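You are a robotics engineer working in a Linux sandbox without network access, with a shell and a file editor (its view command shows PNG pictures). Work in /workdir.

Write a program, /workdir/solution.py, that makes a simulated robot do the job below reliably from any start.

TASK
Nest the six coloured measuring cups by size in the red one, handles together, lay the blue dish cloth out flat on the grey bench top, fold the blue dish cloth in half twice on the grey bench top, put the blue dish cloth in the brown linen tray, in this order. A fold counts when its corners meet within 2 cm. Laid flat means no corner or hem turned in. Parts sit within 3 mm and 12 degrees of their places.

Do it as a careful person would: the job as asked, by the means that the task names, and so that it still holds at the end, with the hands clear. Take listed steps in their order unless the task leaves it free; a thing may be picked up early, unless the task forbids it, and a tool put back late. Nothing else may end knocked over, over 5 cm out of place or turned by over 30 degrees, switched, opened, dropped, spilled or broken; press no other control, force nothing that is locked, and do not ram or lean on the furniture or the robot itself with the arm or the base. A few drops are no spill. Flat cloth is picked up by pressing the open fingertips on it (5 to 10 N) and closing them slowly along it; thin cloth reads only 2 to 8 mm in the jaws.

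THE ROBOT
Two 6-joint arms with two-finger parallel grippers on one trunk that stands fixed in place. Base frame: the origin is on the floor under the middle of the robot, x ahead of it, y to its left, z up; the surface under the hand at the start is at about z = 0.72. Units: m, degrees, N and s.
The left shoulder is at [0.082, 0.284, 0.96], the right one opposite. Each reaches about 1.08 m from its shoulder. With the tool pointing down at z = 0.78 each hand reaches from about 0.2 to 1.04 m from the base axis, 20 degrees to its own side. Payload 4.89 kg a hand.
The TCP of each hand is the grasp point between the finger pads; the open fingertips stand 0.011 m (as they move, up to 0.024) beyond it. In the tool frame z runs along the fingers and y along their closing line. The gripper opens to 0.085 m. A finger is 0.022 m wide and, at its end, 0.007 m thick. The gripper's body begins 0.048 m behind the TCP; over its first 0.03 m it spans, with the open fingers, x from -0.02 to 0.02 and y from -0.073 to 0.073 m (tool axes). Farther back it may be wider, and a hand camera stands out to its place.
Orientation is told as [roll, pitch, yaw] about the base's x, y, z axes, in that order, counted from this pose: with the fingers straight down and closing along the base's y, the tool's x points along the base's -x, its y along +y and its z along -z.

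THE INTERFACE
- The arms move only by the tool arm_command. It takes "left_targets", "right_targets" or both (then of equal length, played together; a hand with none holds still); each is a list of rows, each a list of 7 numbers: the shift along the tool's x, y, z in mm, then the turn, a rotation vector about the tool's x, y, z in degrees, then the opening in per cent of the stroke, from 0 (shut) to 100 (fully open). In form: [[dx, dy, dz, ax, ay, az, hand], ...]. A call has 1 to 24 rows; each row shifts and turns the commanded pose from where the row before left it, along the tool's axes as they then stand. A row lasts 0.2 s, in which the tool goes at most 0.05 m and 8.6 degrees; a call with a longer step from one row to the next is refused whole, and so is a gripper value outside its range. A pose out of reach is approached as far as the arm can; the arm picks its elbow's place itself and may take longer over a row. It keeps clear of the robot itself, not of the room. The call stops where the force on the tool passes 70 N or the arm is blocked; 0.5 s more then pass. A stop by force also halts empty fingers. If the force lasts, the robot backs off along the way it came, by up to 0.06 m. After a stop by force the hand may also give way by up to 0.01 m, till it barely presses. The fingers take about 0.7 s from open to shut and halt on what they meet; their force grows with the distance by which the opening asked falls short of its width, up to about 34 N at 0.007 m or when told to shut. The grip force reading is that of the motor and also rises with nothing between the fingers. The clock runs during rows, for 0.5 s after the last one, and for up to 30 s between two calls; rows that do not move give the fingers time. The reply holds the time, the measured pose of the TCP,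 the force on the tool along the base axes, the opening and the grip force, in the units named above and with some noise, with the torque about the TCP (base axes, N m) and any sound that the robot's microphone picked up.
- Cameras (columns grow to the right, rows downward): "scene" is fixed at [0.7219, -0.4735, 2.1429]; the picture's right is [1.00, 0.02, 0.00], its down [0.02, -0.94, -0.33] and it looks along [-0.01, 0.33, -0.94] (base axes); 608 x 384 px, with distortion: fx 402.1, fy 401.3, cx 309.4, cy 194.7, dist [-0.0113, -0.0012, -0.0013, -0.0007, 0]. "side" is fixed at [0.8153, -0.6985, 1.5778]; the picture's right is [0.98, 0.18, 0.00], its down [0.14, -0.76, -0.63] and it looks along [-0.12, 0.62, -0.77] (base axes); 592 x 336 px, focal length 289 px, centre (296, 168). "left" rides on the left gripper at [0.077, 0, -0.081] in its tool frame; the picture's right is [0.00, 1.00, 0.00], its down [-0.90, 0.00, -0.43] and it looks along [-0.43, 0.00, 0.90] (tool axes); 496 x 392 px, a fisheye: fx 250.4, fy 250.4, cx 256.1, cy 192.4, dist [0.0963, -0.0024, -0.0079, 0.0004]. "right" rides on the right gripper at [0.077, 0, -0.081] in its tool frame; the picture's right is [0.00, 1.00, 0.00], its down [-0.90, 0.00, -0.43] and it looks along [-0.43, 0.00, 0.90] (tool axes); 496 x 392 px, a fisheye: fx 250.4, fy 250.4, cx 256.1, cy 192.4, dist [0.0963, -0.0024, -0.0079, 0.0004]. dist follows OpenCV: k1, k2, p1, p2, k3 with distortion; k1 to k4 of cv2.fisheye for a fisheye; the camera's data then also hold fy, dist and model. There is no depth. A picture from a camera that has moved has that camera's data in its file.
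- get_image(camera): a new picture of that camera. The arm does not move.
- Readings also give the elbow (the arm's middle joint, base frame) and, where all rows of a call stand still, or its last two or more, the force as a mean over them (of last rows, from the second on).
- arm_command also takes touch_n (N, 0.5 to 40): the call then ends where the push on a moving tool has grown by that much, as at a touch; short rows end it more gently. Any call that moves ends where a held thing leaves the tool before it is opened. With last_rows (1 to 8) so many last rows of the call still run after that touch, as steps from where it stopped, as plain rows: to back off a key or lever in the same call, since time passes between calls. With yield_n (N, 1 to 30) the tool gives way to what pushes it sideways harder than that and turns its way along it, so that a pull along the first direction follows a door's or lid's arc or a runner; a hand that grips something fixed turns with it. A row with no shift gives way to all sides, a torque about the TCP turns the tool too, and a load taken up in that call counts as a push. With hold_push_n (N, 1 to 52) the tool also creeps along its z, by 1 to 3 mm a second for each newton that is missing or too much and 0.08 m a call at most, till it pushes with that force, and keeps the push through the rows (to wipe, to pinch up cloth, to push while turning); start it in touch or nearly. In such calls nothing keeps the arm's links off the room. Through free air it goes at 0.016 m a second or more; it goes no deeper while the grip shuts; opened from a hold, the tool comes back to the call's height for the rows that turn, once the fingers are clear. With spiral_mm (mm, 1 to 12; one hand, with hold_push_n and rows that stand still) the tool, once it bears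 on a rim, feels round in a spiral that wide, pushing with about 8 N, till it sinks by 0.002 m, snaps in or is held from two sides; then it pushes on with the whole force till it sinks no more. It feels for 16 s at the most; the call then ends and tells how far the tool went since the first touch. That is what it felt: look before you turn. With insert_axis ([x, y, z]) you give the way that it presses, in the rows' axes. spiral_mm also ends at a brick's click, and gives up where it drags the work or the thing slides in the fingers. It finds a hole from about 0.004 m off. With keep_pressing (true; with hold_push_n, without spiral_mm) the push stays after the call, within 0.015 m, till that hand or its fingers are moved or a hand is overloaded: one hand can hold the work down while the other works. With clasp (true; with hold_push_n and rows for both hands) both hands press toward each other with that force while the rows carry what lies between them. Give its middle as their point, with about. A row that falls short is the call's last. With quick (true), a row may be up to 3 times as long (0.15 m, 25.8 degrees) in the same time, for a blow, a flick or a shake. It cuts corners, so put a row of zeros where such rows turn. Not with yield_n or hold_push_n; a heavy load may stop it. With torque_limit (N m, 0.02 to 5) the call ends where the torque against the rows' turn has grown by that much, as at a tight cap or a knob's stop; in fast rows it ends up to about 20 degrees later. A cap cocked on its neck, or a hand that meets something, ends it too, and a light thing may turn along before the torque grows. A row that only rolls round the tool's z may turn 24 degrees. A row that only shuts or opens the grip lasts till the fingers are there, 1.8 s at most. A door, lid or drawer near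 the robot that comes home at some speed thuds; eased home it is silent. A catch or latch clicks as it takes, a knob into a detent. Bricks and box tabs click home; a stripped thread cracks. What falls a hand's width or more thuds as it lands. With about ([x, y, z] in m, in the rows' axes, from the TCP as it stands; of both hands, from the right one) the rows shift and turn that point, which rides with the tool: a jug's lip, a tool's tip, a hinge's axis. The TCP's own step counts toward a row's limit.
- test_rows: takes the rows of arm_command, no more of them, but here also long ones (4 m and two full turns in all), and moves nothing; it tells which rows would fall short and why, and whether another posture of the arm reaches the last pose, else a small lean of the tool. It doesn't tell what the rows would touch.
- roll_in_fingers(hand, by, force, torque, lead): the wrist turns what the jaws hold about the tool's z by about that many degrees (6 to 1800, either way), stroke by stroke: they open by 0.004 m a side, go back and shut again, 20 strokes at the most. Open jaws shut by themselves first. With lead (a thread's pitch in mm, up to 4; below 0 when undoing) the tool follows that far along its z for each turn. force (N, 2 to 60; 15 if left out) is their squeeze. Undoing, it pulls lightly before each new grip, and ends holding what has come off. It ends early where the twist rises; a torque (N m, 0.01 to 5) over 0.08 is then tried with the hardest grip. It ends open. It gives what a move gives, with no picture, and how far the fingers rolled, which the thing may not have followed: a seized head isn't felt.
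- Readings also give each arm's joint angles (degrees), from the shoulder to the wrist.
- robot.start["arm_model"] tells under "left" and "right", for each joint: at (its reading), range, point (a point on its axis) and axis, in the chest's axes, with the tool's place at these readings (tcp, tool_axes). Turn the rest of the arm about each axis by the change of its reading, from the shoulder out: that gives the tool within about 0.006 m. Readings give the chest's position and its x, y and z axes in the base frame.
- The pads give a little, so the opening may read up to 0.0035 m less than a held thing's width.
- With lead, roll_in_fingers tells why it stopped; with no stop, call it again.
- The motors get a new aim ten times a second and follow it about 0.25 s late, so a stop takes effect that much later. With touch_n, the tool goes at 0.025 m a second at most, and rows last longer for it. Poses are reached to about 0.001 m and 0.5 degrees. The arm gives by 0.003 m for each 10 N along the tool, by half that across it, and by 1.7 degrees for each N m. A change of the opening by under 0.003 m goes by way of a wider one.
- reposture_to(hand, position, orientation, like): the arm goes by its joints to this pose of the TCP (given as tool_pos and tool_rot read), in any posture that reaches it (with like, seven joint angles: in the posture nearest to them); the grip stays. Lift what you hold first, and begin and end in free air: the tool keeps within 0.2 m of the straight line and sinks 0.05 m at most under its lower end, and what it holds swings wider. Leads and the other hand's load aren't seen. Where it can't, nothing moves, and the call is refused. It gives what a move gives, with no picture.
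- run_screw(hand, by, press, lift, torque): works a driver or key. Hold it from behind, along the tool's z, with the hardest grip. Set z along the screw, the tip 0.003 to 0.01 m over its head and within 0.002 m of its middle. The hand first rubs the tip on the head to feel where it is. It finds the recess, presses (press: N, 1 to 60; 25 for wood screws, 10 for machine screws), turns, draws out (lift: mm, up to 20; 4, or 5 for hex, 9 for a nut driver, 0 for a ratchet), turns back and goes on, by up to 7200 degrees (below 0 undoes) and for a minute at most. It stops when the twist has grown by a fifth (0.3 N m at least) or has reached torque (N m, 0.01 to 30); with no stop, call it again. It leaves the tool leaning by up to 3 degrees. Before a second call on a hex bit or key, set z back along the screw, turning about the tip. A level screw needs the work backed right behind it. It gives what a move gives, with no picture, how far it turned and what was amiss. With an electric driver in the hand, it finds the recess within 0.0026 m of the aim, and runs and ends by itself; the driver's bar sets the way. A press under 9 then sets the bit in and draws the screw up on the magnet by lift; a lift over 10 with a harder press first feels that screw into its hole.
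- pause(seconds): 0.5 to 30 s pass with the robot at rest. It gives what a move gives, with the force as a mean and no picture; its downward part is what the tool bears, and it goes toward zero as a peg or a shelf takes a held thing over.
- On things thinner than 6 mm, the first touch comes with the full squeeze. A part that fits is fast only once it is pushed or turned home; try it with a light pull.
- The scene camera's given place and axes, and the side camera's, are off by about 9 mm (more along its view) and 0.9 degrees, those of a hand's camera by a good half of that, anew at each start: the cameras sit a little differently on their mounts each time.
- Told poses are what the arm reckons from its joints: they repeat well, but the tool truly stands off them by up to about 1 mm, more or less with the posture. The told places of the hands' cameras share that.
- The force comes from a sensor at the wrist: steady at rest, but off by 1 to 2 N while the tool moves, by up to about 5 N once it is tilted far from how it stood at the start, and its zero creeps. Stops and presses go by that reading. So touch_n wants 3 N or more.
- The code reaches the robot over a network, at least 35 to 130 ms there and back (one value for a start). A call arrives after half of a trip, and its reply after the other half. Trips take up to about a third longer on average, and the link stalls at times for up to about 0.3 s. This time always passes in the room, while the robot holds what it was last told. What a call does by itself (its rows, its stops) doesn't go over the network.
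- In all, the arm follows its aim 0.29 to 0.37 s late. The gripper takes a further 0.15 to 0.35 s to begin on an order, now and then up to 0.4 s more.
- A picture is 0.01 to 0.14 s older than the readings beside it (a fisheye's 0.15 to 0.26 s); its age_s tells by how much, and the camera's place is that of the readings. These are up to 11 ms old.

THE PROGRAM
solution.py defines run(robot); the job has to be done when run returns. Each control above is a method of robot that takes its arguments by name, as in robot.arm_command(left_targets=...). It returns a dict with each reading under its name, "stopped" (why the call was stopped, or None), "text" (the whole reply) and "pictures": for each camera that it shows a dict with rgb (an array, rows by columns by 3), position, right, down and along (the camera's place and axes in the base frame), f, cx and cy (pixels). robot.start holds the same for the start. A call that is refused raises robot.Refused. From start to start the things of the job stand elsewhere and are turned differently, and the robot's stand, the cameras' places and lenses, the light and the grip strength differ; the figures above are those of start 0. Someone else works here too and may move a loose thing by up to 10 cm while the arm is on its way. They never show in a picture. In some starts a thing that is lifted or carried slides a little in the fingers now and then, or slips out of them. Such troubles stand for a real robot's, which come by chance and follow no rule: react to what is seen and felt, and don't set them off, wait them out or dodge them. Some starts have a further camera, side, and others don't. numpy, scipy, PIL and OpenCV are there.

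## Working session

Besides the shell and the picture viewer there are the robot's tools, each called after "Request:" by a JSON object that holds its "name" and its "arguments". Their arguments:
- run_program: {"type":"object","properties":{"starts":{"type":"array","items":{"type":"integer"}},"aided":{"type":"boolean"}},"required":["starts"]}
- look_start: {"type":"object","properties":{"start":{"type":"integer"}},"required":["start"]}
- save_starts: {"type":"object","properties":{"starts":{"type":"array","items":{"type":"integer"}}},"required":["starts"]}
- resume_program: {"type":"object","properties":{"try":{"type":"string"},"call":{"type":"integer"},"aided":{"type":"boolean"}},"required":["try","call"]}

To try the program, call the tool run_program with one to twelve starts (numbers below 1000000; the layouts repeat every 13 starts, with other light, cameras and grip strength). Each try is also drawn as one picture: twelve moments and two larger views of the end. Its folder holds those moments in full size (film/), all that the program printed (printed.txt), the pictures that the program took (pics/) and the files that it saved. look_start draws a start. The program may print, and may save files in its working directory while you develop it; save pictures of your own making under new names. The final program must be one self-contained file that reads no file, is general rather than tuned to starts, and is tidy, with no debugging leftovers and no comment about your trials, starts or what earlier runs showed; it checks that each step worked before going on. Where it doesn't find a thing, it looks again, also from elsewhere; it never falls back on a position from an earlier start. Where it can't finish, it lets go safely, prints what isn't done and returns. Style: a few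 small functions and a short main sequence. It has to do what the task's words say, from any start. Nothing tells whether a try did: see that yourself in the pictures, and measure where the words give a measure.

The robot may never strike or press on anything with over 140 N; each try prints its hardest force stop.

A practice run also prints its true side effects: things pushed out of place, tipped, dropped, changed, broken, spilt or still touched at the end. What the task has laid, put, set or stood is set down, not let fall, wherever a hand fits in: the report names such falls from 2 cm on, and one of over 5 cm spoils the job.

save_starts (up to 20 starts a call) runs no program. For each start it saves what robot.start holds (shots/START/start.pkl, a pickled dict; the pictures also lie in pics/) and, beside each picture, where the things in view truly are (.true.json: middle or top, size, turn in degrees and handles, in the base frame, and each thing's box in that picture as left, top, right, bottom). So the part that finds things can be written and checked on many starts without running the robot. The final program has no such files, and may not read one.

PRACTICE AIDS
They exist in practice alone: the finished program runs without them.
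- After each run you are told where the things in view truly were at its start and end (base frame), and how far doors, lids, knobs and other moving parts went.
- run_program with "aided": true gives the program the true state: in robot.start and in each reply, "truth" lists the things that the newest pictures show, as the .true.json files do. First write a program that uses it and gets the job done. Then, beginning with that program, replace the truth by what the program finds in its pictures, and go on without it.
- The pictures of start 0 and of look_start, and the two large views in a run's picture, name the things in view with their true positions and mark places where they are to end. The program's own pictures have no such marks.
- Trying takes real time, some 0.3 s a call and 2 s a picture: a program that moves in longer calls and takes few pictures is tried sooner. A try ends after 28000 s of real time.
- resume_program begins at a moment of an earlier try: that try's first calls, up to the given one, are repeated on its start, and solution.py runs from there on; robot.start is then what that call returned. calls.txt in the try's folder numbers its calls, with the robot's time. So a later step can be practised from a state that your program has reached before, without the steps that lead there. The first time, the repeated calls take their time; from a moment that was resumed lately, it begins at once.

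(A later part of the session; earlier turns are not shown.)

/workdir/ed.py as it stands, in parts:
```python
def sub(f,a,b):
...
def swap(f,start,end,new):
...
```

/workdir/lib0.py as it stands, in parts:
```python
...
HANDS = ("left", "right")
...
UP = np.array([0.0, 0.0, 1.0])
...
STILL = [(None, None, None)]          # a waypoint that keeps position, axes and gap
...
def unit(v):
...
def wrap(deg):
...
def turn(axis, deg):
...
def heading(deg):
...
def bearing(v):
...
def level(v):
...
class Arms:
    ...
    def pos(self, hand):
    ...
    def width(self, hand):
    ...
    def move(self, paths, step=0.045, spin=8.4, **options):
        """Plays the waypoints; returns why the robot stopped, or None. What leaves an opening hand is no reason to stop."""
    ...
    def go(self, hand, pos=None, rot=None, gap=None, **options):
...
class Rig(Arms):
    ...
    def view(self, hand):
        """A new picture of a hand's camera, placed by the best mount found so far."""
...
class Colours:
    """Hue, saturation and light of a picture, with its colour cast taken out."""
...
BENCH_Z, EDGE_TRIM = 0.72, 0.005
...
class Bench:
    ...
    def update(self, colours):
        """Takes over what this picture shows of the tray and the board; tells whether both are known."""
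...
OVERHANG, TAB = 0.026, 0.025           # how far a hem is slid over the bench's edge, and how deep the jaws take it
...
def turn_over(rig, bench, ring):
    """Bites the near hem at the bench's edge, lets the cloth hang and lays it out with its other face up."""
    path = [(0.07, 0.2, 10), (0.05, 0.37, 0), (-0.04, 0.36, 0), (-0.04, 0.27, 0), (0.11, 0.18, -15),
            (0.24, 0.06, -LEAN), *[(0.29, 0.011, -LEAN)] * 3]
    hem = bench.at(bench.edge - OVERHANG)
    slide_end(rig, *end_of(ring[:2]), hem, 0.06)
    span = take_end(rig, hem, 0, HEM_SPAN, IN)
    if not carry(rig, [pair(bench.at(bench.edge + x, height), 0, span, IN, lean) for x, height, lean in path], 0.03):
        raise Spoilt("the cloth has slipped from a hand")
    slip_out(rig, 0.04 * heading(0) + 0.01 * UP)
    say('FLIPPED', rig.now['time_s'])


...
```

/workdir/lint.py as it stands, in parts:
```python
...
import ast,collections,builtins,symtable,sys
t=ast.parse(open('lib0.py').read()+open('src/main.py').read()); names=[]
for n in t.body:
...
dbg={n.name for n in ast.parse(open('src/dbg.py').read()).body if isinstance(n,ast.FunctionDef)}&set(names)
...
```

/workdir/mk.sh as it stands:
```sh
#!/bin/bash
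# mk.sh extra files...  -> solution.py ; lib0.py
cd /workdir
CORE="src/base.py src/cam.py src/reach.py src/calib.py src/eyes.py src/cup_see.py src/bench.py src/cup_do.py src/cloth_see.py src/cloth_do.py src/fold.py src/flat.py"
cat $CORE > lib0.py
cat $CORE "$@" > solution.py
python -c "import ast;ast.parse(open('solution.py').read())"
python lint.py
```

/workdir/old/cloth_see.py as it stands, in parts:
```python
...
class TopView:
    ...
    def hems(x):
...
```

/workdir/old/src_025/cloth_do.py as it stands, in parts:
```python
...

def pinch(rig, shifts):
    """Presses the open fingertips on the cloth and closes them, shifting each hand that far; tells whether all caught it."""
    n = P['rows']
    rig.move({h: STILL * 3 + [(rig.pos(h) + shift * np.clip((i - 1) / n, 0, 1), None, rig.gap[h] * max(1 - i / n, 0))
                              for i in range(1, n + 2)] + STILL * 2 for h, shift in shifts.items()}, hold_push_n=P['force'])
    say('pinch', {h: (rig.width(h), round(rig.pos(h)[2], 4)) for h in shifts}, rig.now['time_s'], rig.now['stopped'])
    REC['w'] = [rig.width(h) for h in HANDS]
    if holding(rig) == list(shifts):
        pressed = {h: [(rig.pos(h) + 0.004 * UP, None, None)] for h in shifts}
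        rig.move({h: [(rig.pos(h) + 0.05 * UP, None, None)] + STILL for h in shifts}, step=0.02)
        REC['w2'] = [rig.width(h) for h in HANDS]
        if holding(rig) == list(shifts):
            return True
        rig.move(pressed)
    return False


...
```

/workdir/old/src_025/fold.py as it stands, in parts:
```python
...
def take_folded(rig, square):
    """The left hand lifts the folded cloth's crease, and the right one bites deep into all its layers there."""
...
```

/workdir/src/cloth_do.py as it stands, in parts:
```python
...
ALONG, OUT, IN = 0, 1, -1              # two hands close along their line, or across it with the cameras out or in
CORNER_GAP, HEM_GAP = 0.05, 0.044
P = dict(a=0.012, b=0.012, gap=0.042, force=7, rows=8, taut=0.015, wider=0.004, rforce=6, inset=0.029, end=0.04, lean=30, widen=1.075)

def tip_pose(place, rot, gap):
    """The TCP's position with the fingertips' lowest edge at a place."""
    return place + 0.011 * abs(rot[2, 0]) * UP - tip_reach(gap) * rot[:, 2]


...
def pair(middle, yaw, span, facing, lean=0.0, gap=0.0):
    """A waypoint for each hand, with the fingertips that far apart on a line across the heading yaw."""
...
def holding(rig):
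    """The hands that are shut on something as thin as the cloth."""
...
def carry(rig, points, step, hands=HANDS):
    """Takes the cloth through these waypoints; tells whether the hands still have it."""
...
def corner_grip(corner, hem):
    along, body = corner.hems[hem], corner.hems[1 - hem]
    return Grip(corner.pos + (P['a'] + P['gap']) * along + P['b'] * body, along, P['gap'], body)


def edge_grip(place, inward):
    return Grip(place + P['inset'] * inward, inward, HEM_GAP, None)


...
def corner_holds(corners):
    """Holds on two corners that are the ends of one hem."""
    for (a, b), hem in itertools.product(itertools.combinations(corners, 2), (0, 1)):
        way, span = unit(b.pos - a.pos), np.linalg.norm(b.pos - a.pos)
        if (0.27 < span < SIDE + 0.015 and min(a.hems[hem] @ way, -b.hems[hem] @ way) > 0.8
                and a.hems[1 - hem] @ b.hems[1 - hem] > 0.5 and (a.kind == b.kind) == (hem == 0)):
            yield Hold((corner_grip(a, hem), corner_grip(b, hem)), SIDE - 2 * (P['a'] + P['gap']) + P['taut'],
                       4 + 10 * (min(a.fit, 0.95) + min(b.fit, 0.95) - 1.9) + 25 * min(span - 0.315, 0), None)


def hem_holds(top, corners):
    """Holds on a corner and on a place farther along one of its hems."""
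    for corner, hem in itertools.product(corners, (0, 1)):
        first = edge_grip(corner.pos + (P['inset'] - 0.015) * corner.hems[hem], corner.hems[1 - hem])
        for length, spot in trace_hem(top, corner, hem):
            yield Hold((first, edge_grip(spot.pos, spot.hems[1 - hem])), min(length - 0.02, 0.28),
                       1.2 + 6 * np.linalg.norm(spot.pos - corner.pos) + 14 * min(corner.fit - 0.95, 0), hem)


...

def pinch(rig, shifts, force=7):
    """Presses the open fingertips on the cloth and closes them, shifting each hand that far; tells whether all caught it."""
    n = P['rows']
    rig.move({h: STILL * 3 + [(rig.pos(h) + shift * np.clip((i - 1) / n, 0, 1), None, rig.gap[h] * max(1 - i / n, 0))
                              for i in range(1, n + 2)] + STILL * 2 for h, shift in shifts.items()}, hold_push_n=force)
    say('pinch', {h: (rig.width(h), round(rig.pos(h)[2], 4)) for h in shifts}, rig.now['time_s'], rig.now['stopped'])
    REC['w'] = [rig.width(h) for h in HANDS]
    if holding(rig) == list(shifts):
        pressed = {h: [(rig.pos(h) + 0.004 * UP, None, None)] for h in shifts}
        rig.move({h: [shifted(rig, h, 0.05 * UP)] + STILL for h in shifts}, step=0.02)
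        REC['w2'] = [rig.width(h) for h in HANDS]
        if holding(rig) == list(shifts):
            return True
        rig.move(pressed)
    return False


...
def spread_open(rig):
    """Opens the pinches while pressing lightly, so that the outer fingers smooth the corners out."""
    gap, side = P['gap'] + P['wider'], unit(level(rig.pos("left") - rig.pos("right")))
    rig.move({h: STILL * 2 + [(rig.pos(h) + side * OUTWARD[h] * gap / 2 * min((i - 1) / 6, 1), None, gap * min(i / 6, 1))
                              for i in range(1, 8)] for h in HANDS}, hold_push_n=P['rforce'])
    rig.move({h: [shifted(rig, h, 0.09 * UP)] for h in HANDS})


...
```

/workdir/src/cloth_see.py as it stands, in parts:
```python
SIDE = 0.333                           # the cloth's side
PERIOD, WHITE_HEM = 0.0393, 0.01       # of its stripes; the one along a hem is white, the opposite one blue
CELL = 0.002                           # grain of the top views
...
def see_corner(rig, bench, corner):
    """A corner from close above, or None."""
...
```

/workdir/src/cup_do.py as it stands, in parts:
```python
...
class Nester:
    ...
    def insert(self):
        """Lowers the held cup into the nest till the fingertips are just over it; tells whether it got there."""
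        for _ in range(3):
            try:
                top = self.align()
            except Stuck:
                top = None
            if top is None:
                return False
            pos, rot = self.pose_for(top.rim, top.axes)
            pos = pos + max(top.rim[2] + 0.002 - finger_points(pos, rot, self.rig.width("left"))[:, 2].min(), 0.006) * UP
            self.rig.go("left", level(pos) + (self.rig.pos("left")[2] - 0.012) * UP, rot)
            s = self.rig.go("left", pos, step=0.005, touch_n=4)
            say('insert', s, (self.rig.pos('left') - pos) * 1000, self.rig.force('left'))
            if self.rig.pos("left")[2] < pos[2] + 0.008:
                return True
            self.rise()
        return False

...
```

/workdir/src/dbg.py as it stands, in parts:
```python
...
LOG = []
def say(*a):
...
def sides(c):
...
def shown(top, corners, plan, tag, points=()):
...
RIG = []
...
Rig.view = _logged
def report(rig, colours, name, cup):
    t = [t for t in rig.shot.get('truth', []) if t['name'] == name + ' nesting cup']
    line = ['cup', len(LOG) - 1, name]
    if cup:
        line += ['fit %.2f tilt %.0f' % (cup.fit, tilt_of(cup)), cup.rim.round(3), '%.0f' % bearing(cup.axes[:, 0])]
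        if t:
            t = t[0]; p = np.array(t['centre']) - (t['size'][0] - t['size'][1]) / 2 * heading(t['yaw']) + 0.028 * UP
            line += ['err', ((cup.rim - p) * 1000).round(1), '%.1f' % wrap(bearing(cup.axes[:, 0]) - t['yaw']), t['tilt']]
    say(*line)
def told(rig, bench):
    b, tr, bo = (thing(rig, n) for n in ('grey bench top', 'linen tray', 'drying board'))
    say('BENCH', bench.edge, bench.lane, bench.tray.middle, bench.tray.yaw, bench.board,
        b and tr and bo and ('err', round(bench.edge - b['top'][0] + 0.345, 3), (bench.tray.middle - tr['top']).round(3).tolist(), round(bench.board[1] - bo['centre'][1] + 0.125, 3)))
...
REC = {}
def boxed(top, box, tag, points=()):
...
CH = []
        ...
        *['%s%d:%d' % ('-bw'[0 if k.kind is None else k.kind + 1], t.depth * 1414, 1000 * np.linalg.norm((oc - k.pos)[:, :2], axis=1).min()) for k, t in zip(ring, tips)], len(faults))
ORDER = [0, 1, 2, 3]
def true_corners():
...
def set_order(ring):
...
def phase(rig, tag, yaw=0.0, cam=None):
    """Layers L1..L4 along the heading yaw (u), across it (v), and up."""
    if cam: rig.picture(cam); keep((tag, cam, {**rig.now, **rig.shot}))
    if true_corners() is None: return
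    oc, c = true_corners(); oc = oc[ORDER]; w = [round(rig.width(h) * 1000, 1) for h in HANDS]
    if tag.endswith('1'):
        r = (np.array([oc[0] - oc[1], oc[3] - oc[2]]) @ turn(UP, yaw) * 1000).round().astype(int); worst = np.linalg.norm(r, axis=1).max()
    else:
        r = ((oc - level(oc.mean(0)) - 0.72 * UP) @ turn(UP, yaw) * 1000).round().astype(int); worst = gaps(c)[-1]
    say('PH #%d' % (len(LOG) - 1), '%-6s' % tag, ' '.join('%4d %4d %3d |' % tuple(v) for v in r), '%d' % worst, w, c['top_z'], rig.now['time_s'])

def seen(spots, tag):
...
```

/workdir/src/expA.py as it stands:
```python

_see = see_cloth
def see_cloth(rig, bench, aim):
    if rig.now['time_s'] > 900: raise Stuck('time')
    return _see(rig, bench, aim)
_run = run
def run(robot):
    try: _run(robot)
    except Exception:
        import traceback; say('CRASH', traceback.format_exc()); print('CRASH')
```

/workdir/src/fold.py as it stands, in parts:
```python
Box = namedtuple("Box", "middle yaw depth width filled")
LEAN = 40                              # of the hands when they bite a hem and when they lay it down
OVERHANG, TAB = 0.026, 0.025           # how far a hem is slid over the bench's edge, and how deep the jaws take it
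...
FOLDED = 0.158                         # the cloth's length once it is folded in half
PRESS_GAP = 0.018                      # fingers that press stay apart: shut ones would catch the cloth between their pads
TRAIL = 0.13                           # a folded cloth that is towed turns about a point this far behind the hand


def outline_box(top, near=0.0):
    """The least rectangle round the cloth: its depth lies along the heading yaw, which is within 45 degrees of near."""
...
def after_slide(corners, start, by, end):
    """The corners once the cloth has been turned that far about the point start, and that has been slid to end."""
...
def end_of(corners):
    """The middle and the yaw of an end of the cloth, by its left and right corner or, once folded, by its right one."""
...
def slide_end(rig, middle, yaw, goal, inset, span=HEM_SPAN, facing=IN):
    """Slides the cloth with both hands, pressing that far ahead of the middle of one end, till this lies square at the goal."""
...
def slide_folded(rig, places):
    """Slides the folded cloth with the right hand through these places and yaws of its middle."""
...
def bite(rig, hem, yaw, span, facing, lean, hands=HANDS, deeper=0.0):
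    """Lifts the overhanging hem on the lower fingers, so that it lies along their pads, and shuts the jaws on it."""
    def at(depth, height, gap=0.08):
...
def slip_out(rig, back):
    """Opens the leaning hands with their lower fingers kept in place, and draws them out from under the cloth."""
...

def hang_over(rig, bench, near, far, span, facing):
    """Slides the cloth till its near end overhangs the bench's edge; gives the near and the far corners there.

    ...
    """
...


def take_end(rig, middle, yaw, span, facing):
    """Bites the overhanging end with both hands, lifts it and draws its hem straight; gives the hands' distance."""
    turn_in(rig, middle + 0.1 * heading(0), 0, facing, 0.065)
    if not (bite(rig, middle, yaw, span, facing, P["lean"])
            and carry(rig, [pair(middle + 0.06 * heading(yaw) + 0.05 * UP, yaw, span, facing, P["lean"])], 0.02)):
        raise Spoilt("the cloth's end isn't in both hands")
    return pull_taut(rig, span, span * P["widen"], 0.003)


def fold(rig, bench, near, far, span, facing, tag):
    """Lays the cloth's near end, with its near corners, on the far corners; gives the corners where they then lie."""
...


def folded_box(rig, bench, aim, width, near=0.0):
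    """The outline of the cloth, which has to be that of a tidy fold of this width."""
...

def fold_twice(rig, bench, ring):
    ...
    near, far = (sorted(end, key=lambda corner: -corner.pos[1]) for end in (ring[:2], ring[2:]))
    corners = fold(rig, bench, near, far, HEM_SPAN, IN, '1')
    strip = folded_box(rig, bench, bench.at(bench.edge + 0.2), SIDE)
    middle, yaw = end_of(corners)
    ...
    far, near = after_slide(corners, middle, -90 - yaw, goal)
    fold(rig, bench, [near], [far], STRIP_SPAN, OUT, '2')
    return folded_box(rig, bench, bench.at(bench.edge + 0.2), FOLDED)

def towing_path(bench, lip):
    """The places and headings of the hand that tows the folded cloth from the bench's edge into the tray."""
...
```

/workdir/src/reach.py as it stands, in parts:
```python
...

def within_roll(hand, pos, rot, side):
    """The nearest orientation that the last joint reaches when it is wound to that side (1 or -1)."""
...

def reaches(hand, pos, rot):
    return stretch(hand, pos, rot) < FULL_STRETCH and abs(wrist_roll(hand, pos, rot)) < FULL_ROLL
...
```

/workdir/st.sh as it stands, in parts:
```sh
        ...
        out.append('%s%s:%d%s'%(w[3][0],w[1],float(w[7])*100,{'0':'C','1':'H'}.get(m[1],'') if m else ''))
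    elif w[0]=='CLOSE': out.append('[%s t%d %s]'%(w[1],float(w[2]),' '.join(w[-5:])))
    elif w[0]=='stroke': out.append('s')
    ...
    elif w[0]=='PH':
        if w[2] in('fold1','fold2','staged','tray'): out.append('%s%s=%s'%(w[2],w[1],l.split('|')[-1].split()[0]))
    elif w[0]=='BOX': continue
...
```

```bash
cd /workdir; cat > /tmp/e1.py <<'EOF'
import re,sys
sys.path.insert(0,'/workdir')
from ed import *
# --- strip debug lines
for f in ('cup_do','bench','cloth_do','flat','fold'):
    p='src/%s.py'%f; s=open(p).read()
    s=re.sub(r"(?m)^ *(say|report|shown|surveyed|boxed|phase|seen|tabs|set_order|told)\(.*\)\n","",s)
    s=re.sub(r"(?m)^ *(REC\[|CH\.).*\n","",s)
    open(p,'w').write(s)
sub('src/cup_do.py','''            s = self.rig.go("left", pos, step=0.005, touch_n=4)''','''            self.rig.go("left", pos, step=0.005, touch_n=4)''')
swap('src/reach.py','def within_roll','def reaches','')
sub('src/cloth_see.py','''PERIOD, WHITE_HEM = 0.0393, 0.01       # of its stripes; the one along a hem is white, the opposite one blue''','''PERIOD = 0.0393                        # of its stripes; the one along a hem is white, the opposite one blue''')
c='src/cloth_do.py'
swap(c,'CORNER_GAP, HEM_GAP =','\n\ndef tip_pose','''CORNER_GAP, CORNER_INSET = 0.042, 0.012        # of a pinch at a corner: the opening, and how far inside the hems it starts
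HEM_GAP, HEM_INSET = 0.044, 0.029              # of a pinch across a hem
''')
sub(c,"corner.pos + (P['a'] + P['gap']) * along + P['b'] * body, along, P['gap'], body","corner.pos + CORNER_GAP * along + CORNER_INSET * (along + body), along, CORNER_GAP, body")
sub(c,"place + P['inset'] * inward","place + HEM_INSET * inward")
sub(c,"SIDE - 2 * (P['a'] + P['gap']) + P['taut']","SIDE - 2 * (CORNER_INSET + CORNER_GAP) + 0.015")
sub(c,"(P['inset'] - 0.015)","(HEM_INSET - 0.015)")
sub(c,'''def pinch(rig, shifts, force=7):''','''def pinch(rig, shifts):''')
sub(c,'''    n = P['rows']
    rig.move({h: STILL * 3 + [(rig.pos(h) + shift * np.clip((i - 1) / n, 0, 1), None, rig.gap[h] * max(1 - i / n, 0))
                              for i in range(1, n + 2)] + STILL * 2 for h, shift in shifts.items()}, hold_push_n=force)''',
'''    rig.move({h: STILL * 3 + [(rig.pos(h) + shift * i / 8, None, rig.gap[h] * max(7 - i, 0) / 8) for i in range(9)] + STILL * 2
              for h, shift in shifts.items()}, hold_push_n=7)''')
sub(c,"gap, side = P['gap'] + P['wider'],","gap, side = CORNER_GAP + 0.004,")
sub(c,"hold_push_n=P['rforce']","hold_push_n=6")
f='src/fold.py'
sub(f,'''LEAN = 40                              # of the hands when they bite a hem and when they lay it down''','''BITE_LEAN, LEAN = 30, 40               # of the hands when they bite a hem, and when they lay it down''')
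sub(f,'''TRAIL = 0.13                           # a folded cloth that is towed turns about a point this far behind the hand
''','')
sub(f,'''bite(rig, middle, yaw, span, facing, P["lean"])''','''bite(rig, middle, yaw, span, facing, BITE_LEAN)''')
sub(f,'''yaw, span, facing, P["lean"])], 0.02)''','''yaw, span, facing, BITE_LEAN)], 0.02)''')
sub(f,'span * P["widen"]','1.075 * span')
sub(f,"def fold(rig, bench, near, far, span, facing, tag):","def fold(rig, bench, near, far, span, facing):")
sub(f,"HEM_SPAN, IN, '1')","HEM_SPAN, IN)")
sub(f,"STRIP_SPAN, OUT, '2')","STRIP_SPAN, OUT)")
sub(f,"    strip = folded_box(","    folded_box(")
swap(f,'def hang_over','def take_end','''def drooping_corner(rig, bench, corner, end, length):
    """Where a corner that overhangs would lie if it were flat: that far from the other end of its side."""
    side = unit(level(end.pos - (see_corner(rig, bench, corner) or corner).pos))
    across = np.sign(corner.hems[:, 1].sum()) * np.cross(UP, side)
    return corner._replace(pos=end.pos - length * side, hems=np.array([side, across]))


def hang_over(rig, bench, near, far, span, facing):
    """Slides the cloth till its near end overhangs the bench's edge; gives the near and the far corners there."""
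    lengths, goal = [np.linalg.norm(a.pos - b.pos) for a, b in zip(near, far)], bench.at(bench.edge - OVERHANG)
    for _ in range(5):
        if near[0].pos[0] < bench.edge:
            far = [see_corner(rig, bench, corner) for corner in far]
            if None in far:
                break
            near = [drooping_corner(rig, bench, *side) for side in zip(near, far, lengths)]
        middle, yaw = end_of(near)
        if all(abs(corner.pos[0] - goal[0]) < 0.0045 for corner in near) and abs(yaw) < 2.5:
            return near, far
        slide_end(rig, middle, yaw, goal, 0.06, span, facing)
        near, far = after_slide(near, middle, -yaw, goal), after_slide(far, middle, -yaw, goal)
    raise Spoilt("the cloth can't be brought over the bench's edge")


''')
swap(f,'def towing_path',None,'''def take_folded(rig, bench, square):
    """Slides the folded cloth's crease over the bench's edge, bites it there and lifts the cloth till it hangs."""
    crease = np.array([bench.edge - 0.042, bench.board[1] - 0.145, BENCH_Z])
    slide_folded(rig, [(square.middle, square.yaw), (crease + square.depth / 2 * heading(0), 0)])
    rig.move({"right": [pair(crease + [0.1, 0, 0.25], 0, 0, IN, gap=0.065)["right"]]})
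    path = [pair(crease + [x, 0, height], 0, 0, IN, lean) for x, height, lean in ((0.05, 0.06, 35), (0.1, 0.12, 15), (0.13, 0.19, 0))]
    if not (bite(rig, crease, 0, 0, IN, LEAN, ["right"], 0.01) and carry(rig, path, 0.015, ["right"])):
        raise Spoilt("the folded cloth isn't in the hand")


def lay_in_tray(rig, bench):
    """Draws the hanging cloth over the tray's far rim, which sweeps its layers together, and lays it down inside."""
    def along(tray, path, step):
        points = [pair(level(tray.middle) + x * heading(tray.yaw) + (BENCH_Z + height) * UP, tray.yaw, 0, IN, lean) for x, height, lean in path]
        if not carry(rig, points, step, ["right"]):
            raise Spoilt("the folded cloth has slipped from the hand")

    for _ in range(4):
        tray = bench.tray
        along(tray, [(0.145, 0.19, 0)] * 4, 0.025)
        bench.update(Colours(rig.view("right")))
        if np.linalg.norm(bench.tray.middle - tray.middle) < 0.012 and abs(bench.tray.yaw - tray.yaw) < 4:
            break
    along(tray, [(0.145, 0.15, 0), (0.065, 0.14, 10), (0.02, 0.12, 25), (-0.012, 0.07, LEAN), *[(-0.034, 0.017, LEAN)] * 3], 0.012)
    slip_out(rig, -0.022 * heading(tray.yaw) + 0.035 * UP)


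def put_in_tray(rig, bench, square):
    take_folded(rig, bench, square)
    lay_in_tray(rig, bench)
    square = folded_box(rig, bench, bench.tray.middle, FOLDED, bench.tray.yaw)
    if np.abs((square.middle - bench.tray.middle) @ turn(UP, bench.tray.yaw))[:2].max() > 0.028:
        raise Spoilt("the folded cloth lies on the tray's rim")
''')
m='src/main.py'; s=open(m).read()
s=re.sub(r"(?m)^ *(say|told)\(.*\)\n","",s); open(m,'w').write(s)
EOF
python /tmp/e1.py
python - <<'EOF'
s=open('/workdir/src/dbg.py').read()
a=s.index('def report('); b=s.index('def told(')
s=s[:a]+s[b:]
a=s.index('CH = []'); b=s.index('ORDER = [0')
s=s[:a]+s[b:]
s=s.replace("    if tag.endswith('1'):","    if tag[-1] == '1':")
s+='''

def hook(name, before=None, after=None, owner=None):
    G = hook.__globals__; f = getattr(owner, name) if owner else G[name]
    def g(*a, **k):
        if before: before(*a, **k)
        r = f(*a, **k)
        if after: after(r, *a, **k)
        return r
    setattr(owner, name, g) if owner else G.__setitem__(name, g)
ST = dict(top=None, corners=[], fold='1')
T = lambda rig: rig.now['time_s']
hook('nest_cups', lambda rig, bench: told(rig, bench), lambda r, rig, bench: say('NESTED', T(rig)))
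hook('seated', None, lambda r, s, name: say('seated', name, r, T(s.rig)), Nester)
hook('stand_up', lambda s, cup: say('stand', cup.name, T(s.rig)), None, Nester)
hook('release', lambda s: say('TRY', s.held and s.held.name, s.rig.width('left'), T(s.rig)), None, Nester)
hook('see_cloth', None, lambda r, *a: ST.update(top=r))
hook('corner_holds', lambda corners: ST.update(corners=corners))
hook('choose_plan', None, lambda r, *a: shown(ST['top'], ST['corners'], r, 'p'))
hook('pinch', None, lambda r, rig, shifts: say('pinch', r, [rig.width(h) for h in shifts], T(rig)))
hook('pull_taut', None, lambda r, rig, span, *a: say('taut', span, r, rig.now['stopped']))
hook('fetch', lambda rig, *a: say('FETCH', T(rig)))
hook('haul', lambda rig, *a: say('HAUL', holding(rig), T(rig)))
def _surveyed(r, rig, bench, box):
    ring, faults = r; tc = true_corners()
    say('CLOSE #%d' % (len(LOG) - 4), T(rig), ''.join('-bw'[0 if k.kind is None else k.kind + 1] for k in ring),
        ','.join('%s%d' % ('t' if abs(wrap(4 * (bearing(f.inward) - box.yaw))) > 90 else 'c', f.depth * 1000) for f in faults) or 'ok',
        '|', tc and (sides(tc[1]), tc[1]['top_z'], [int(1000 * np.linalg.norm((tc[0] - k.pos)[:, :2], axis=1).min()) for k in ring]))
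hook('survey', lambda *a: shown(ST['top'], [], None, 'open'), _surveyed)
hook('stroke_out', lambda rig, bench, f: say('stroke', f.pos[:2].round(3), round(bearing(f.inward)), f.depth, T(rig)))
hook('turn_over', lambda *a: ST.update(fold=None), lambda r, rig, *a: say('FLIPPED', T(rig)))
hook('fold_twice', lambda rig, bench, ring: set_order(ring))
hook('fold', lambda rig, bench, near, *a: ST.update(fold=str(3 - len(near))))
hook('see_corner', None, lambda r, *a: seen([r], 'corner'))
def _bitten(r, rig, *a):
    say('TAB', ST['fold'], r, [round(rig.width(h) * 1000, 2) for h in HANDS], T(rig))
hook('bite', None, _bitten)
hook('take_end', None, lambda r, rig, *a: ST['fold'] and phase(rig, 'bit' + ST['fold'], 0, 'right'))
hook('slip_out', lambda rig, *a: ST['fold'] and phase(rig, 'laid' + ST['fold'], 0, 'right'))
hook('take_folded', lambda *a: ST.update(fold='T'), lambda r, rig, *a: phase(rig, 'hang', 0, 'right'))
_folded_box = folded_box
def folded_box(rig, bench, aim, width, near=0.0):
    try: return _folded_box(rig, bench, aim, width, near)
    finally:
        boxed(ST['top'], outline_box(ST['top'], near), 'box'); phase(rig, 'tray' if ST['fold'] == 'T' else 'fold' + ST['fold'], near)
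        if ST['fold'] == 'T': say('INTRAY', ((outline_box(ST['top'], near).middle - bench.tray.middle) @ turn(UP, near))[:2].round(3))
class Spoilt(Stuck):
    def __init__(self, why): super().__init__(why); say('SPOILT', why, RIG and T(RIG[0]))
'''
open('/workdir/src/dbg.py','w').write(s)
EOF
grep -n "P\[\|say(\|REC" src/{base,cam,reach,calib,eyes,cup_see,bench,cup_do,cloth_see,cloth_do,fold,flat,main}.py; ./mk.sh src/main.py; ./mk.sh src/main.py src/dbg.py src/expM.py; python mock.py 4 flat | tail; cat /tmp/mock/out.txt | cut -c1-150 | tail -30
```

```text
CLASH with dbg {'folded_box'}
CLASH with dbg {'folded_box'}
calls 60 time 182
SEE 0 #1 open t 3.8 area 0.999 [] ('open', 0.23, [178, 101, 32, 223], 0.779) None
CLOSE #2 15.8 wwbb ok | ([178, 101, 32, 223], 0.779, [148, 190, 162, 194])
FLAT [178, 101, 32, 223] 0.779 err [[-149, 6], [-115, -152], [148, -68], [193, 22]]
TAB 1 True [2.0, 2.0] 51.8
taut 0.265 0.2849 None
PH #10 bit1    -68  212  -3 |  -77   66   0 | 222 [2.0, 2.0] 0.779 54.4
PH #13 laid1   -68  212  -3 |  -77   66   0 | 222 [2.0, 2.0] 0.779 62.4
TAB 2 True [2.0, 2.0] 107.6
taut 0.108 0.1161 None
PH #19 bit2    -28  158   1 |   40  -54   4 |   33  -85   1 |  -44  -19   1 | 251 [2.0, 2.0] 0.779 109.8
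PH #21 laid2   -28  158   1 |   40  -54   4 |   33  -85   1 |  -44  -19   1 | 251 [2.0, 2.0] 0.779 117.8
TAB T True [np.float64(40.09), 2.0] 150.6
PH #24 hang    -28  158   1 |   40  -54   4 |   33  -85   1 |  -44  -19   1 | 251 [np.float64(40.1), 2.0] 0.779 154.4
PH #27 laidT   -28  158   1 |   40  -54   4 |   33  -85   1 |  -44  -19   1 | 251 [np.float64(40.1), 2.0] 0.779 169.0
```

```bash
cd /workdir; timeout 100 python mock.py 3 2>&1 | tail -3; cut -c1-120 /tmp/mock/out.txt | head -8; python - <<'EOF'
s=open('st.sh').read()
s=s.replace("out.append('[%s t%d %s]'%(w[1],float(w[2]),' '.join(w[-5:])))","out.append('[%s t%d %s %s]'%(w[1],float(w[2]),w[3],w[4]))")
s=s.replace("'^ \\|^pinch\\|^taut\\|^TAB\\|^CN","'^ \\|^pinch\\|^taut\\|^HAUL\\|^TAB\\|^CN")
s=s.replace("('fold1','fold2','staged','tray')","('fold1','fold2','tray')")
open('st.sh','w').write(s)
EOF
sed -i 's/> 900/> 1000/' src/expA.py; ./mk.sh src/main.py src/dbg.py src/expA.py
```

```text
Stopped, since the cloth isn't laid flat. Not done: lay the cloth out flat, fold it twice, put it in the tray.
calls 218 time 651
SEE 0 #0 p t 2.0 area 0.216 [81] ('open', 0.24, [197, 97, 49, 225], 0.784) plan facing 1 yaw -4 span 0.252/0.280 away 1
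pinch True [0.002, 0.002] 13.0
taut 0.2465 0.28 None
SEE 1 #1 p t 29.0 area 0.216 [81] ('open', 0.24, [197, 97, 49, 225], 0.784) plan facing 1 yaw -5 span 0.251/0.280 away 1
pinch True [0.002, 0.002] 40.0
taut 0.2463 0.28 None
SEE 2 #2 p t 56.0 area 0.216 [81] ('open', 0.24, [197, 97, 49, 225], 0.784) plan facing 1 yaw -5 span 0.251/0.280 away 1
pinch True [0.002, 0.002] 67.0
CLASH with dbg {'folded_box'}
```

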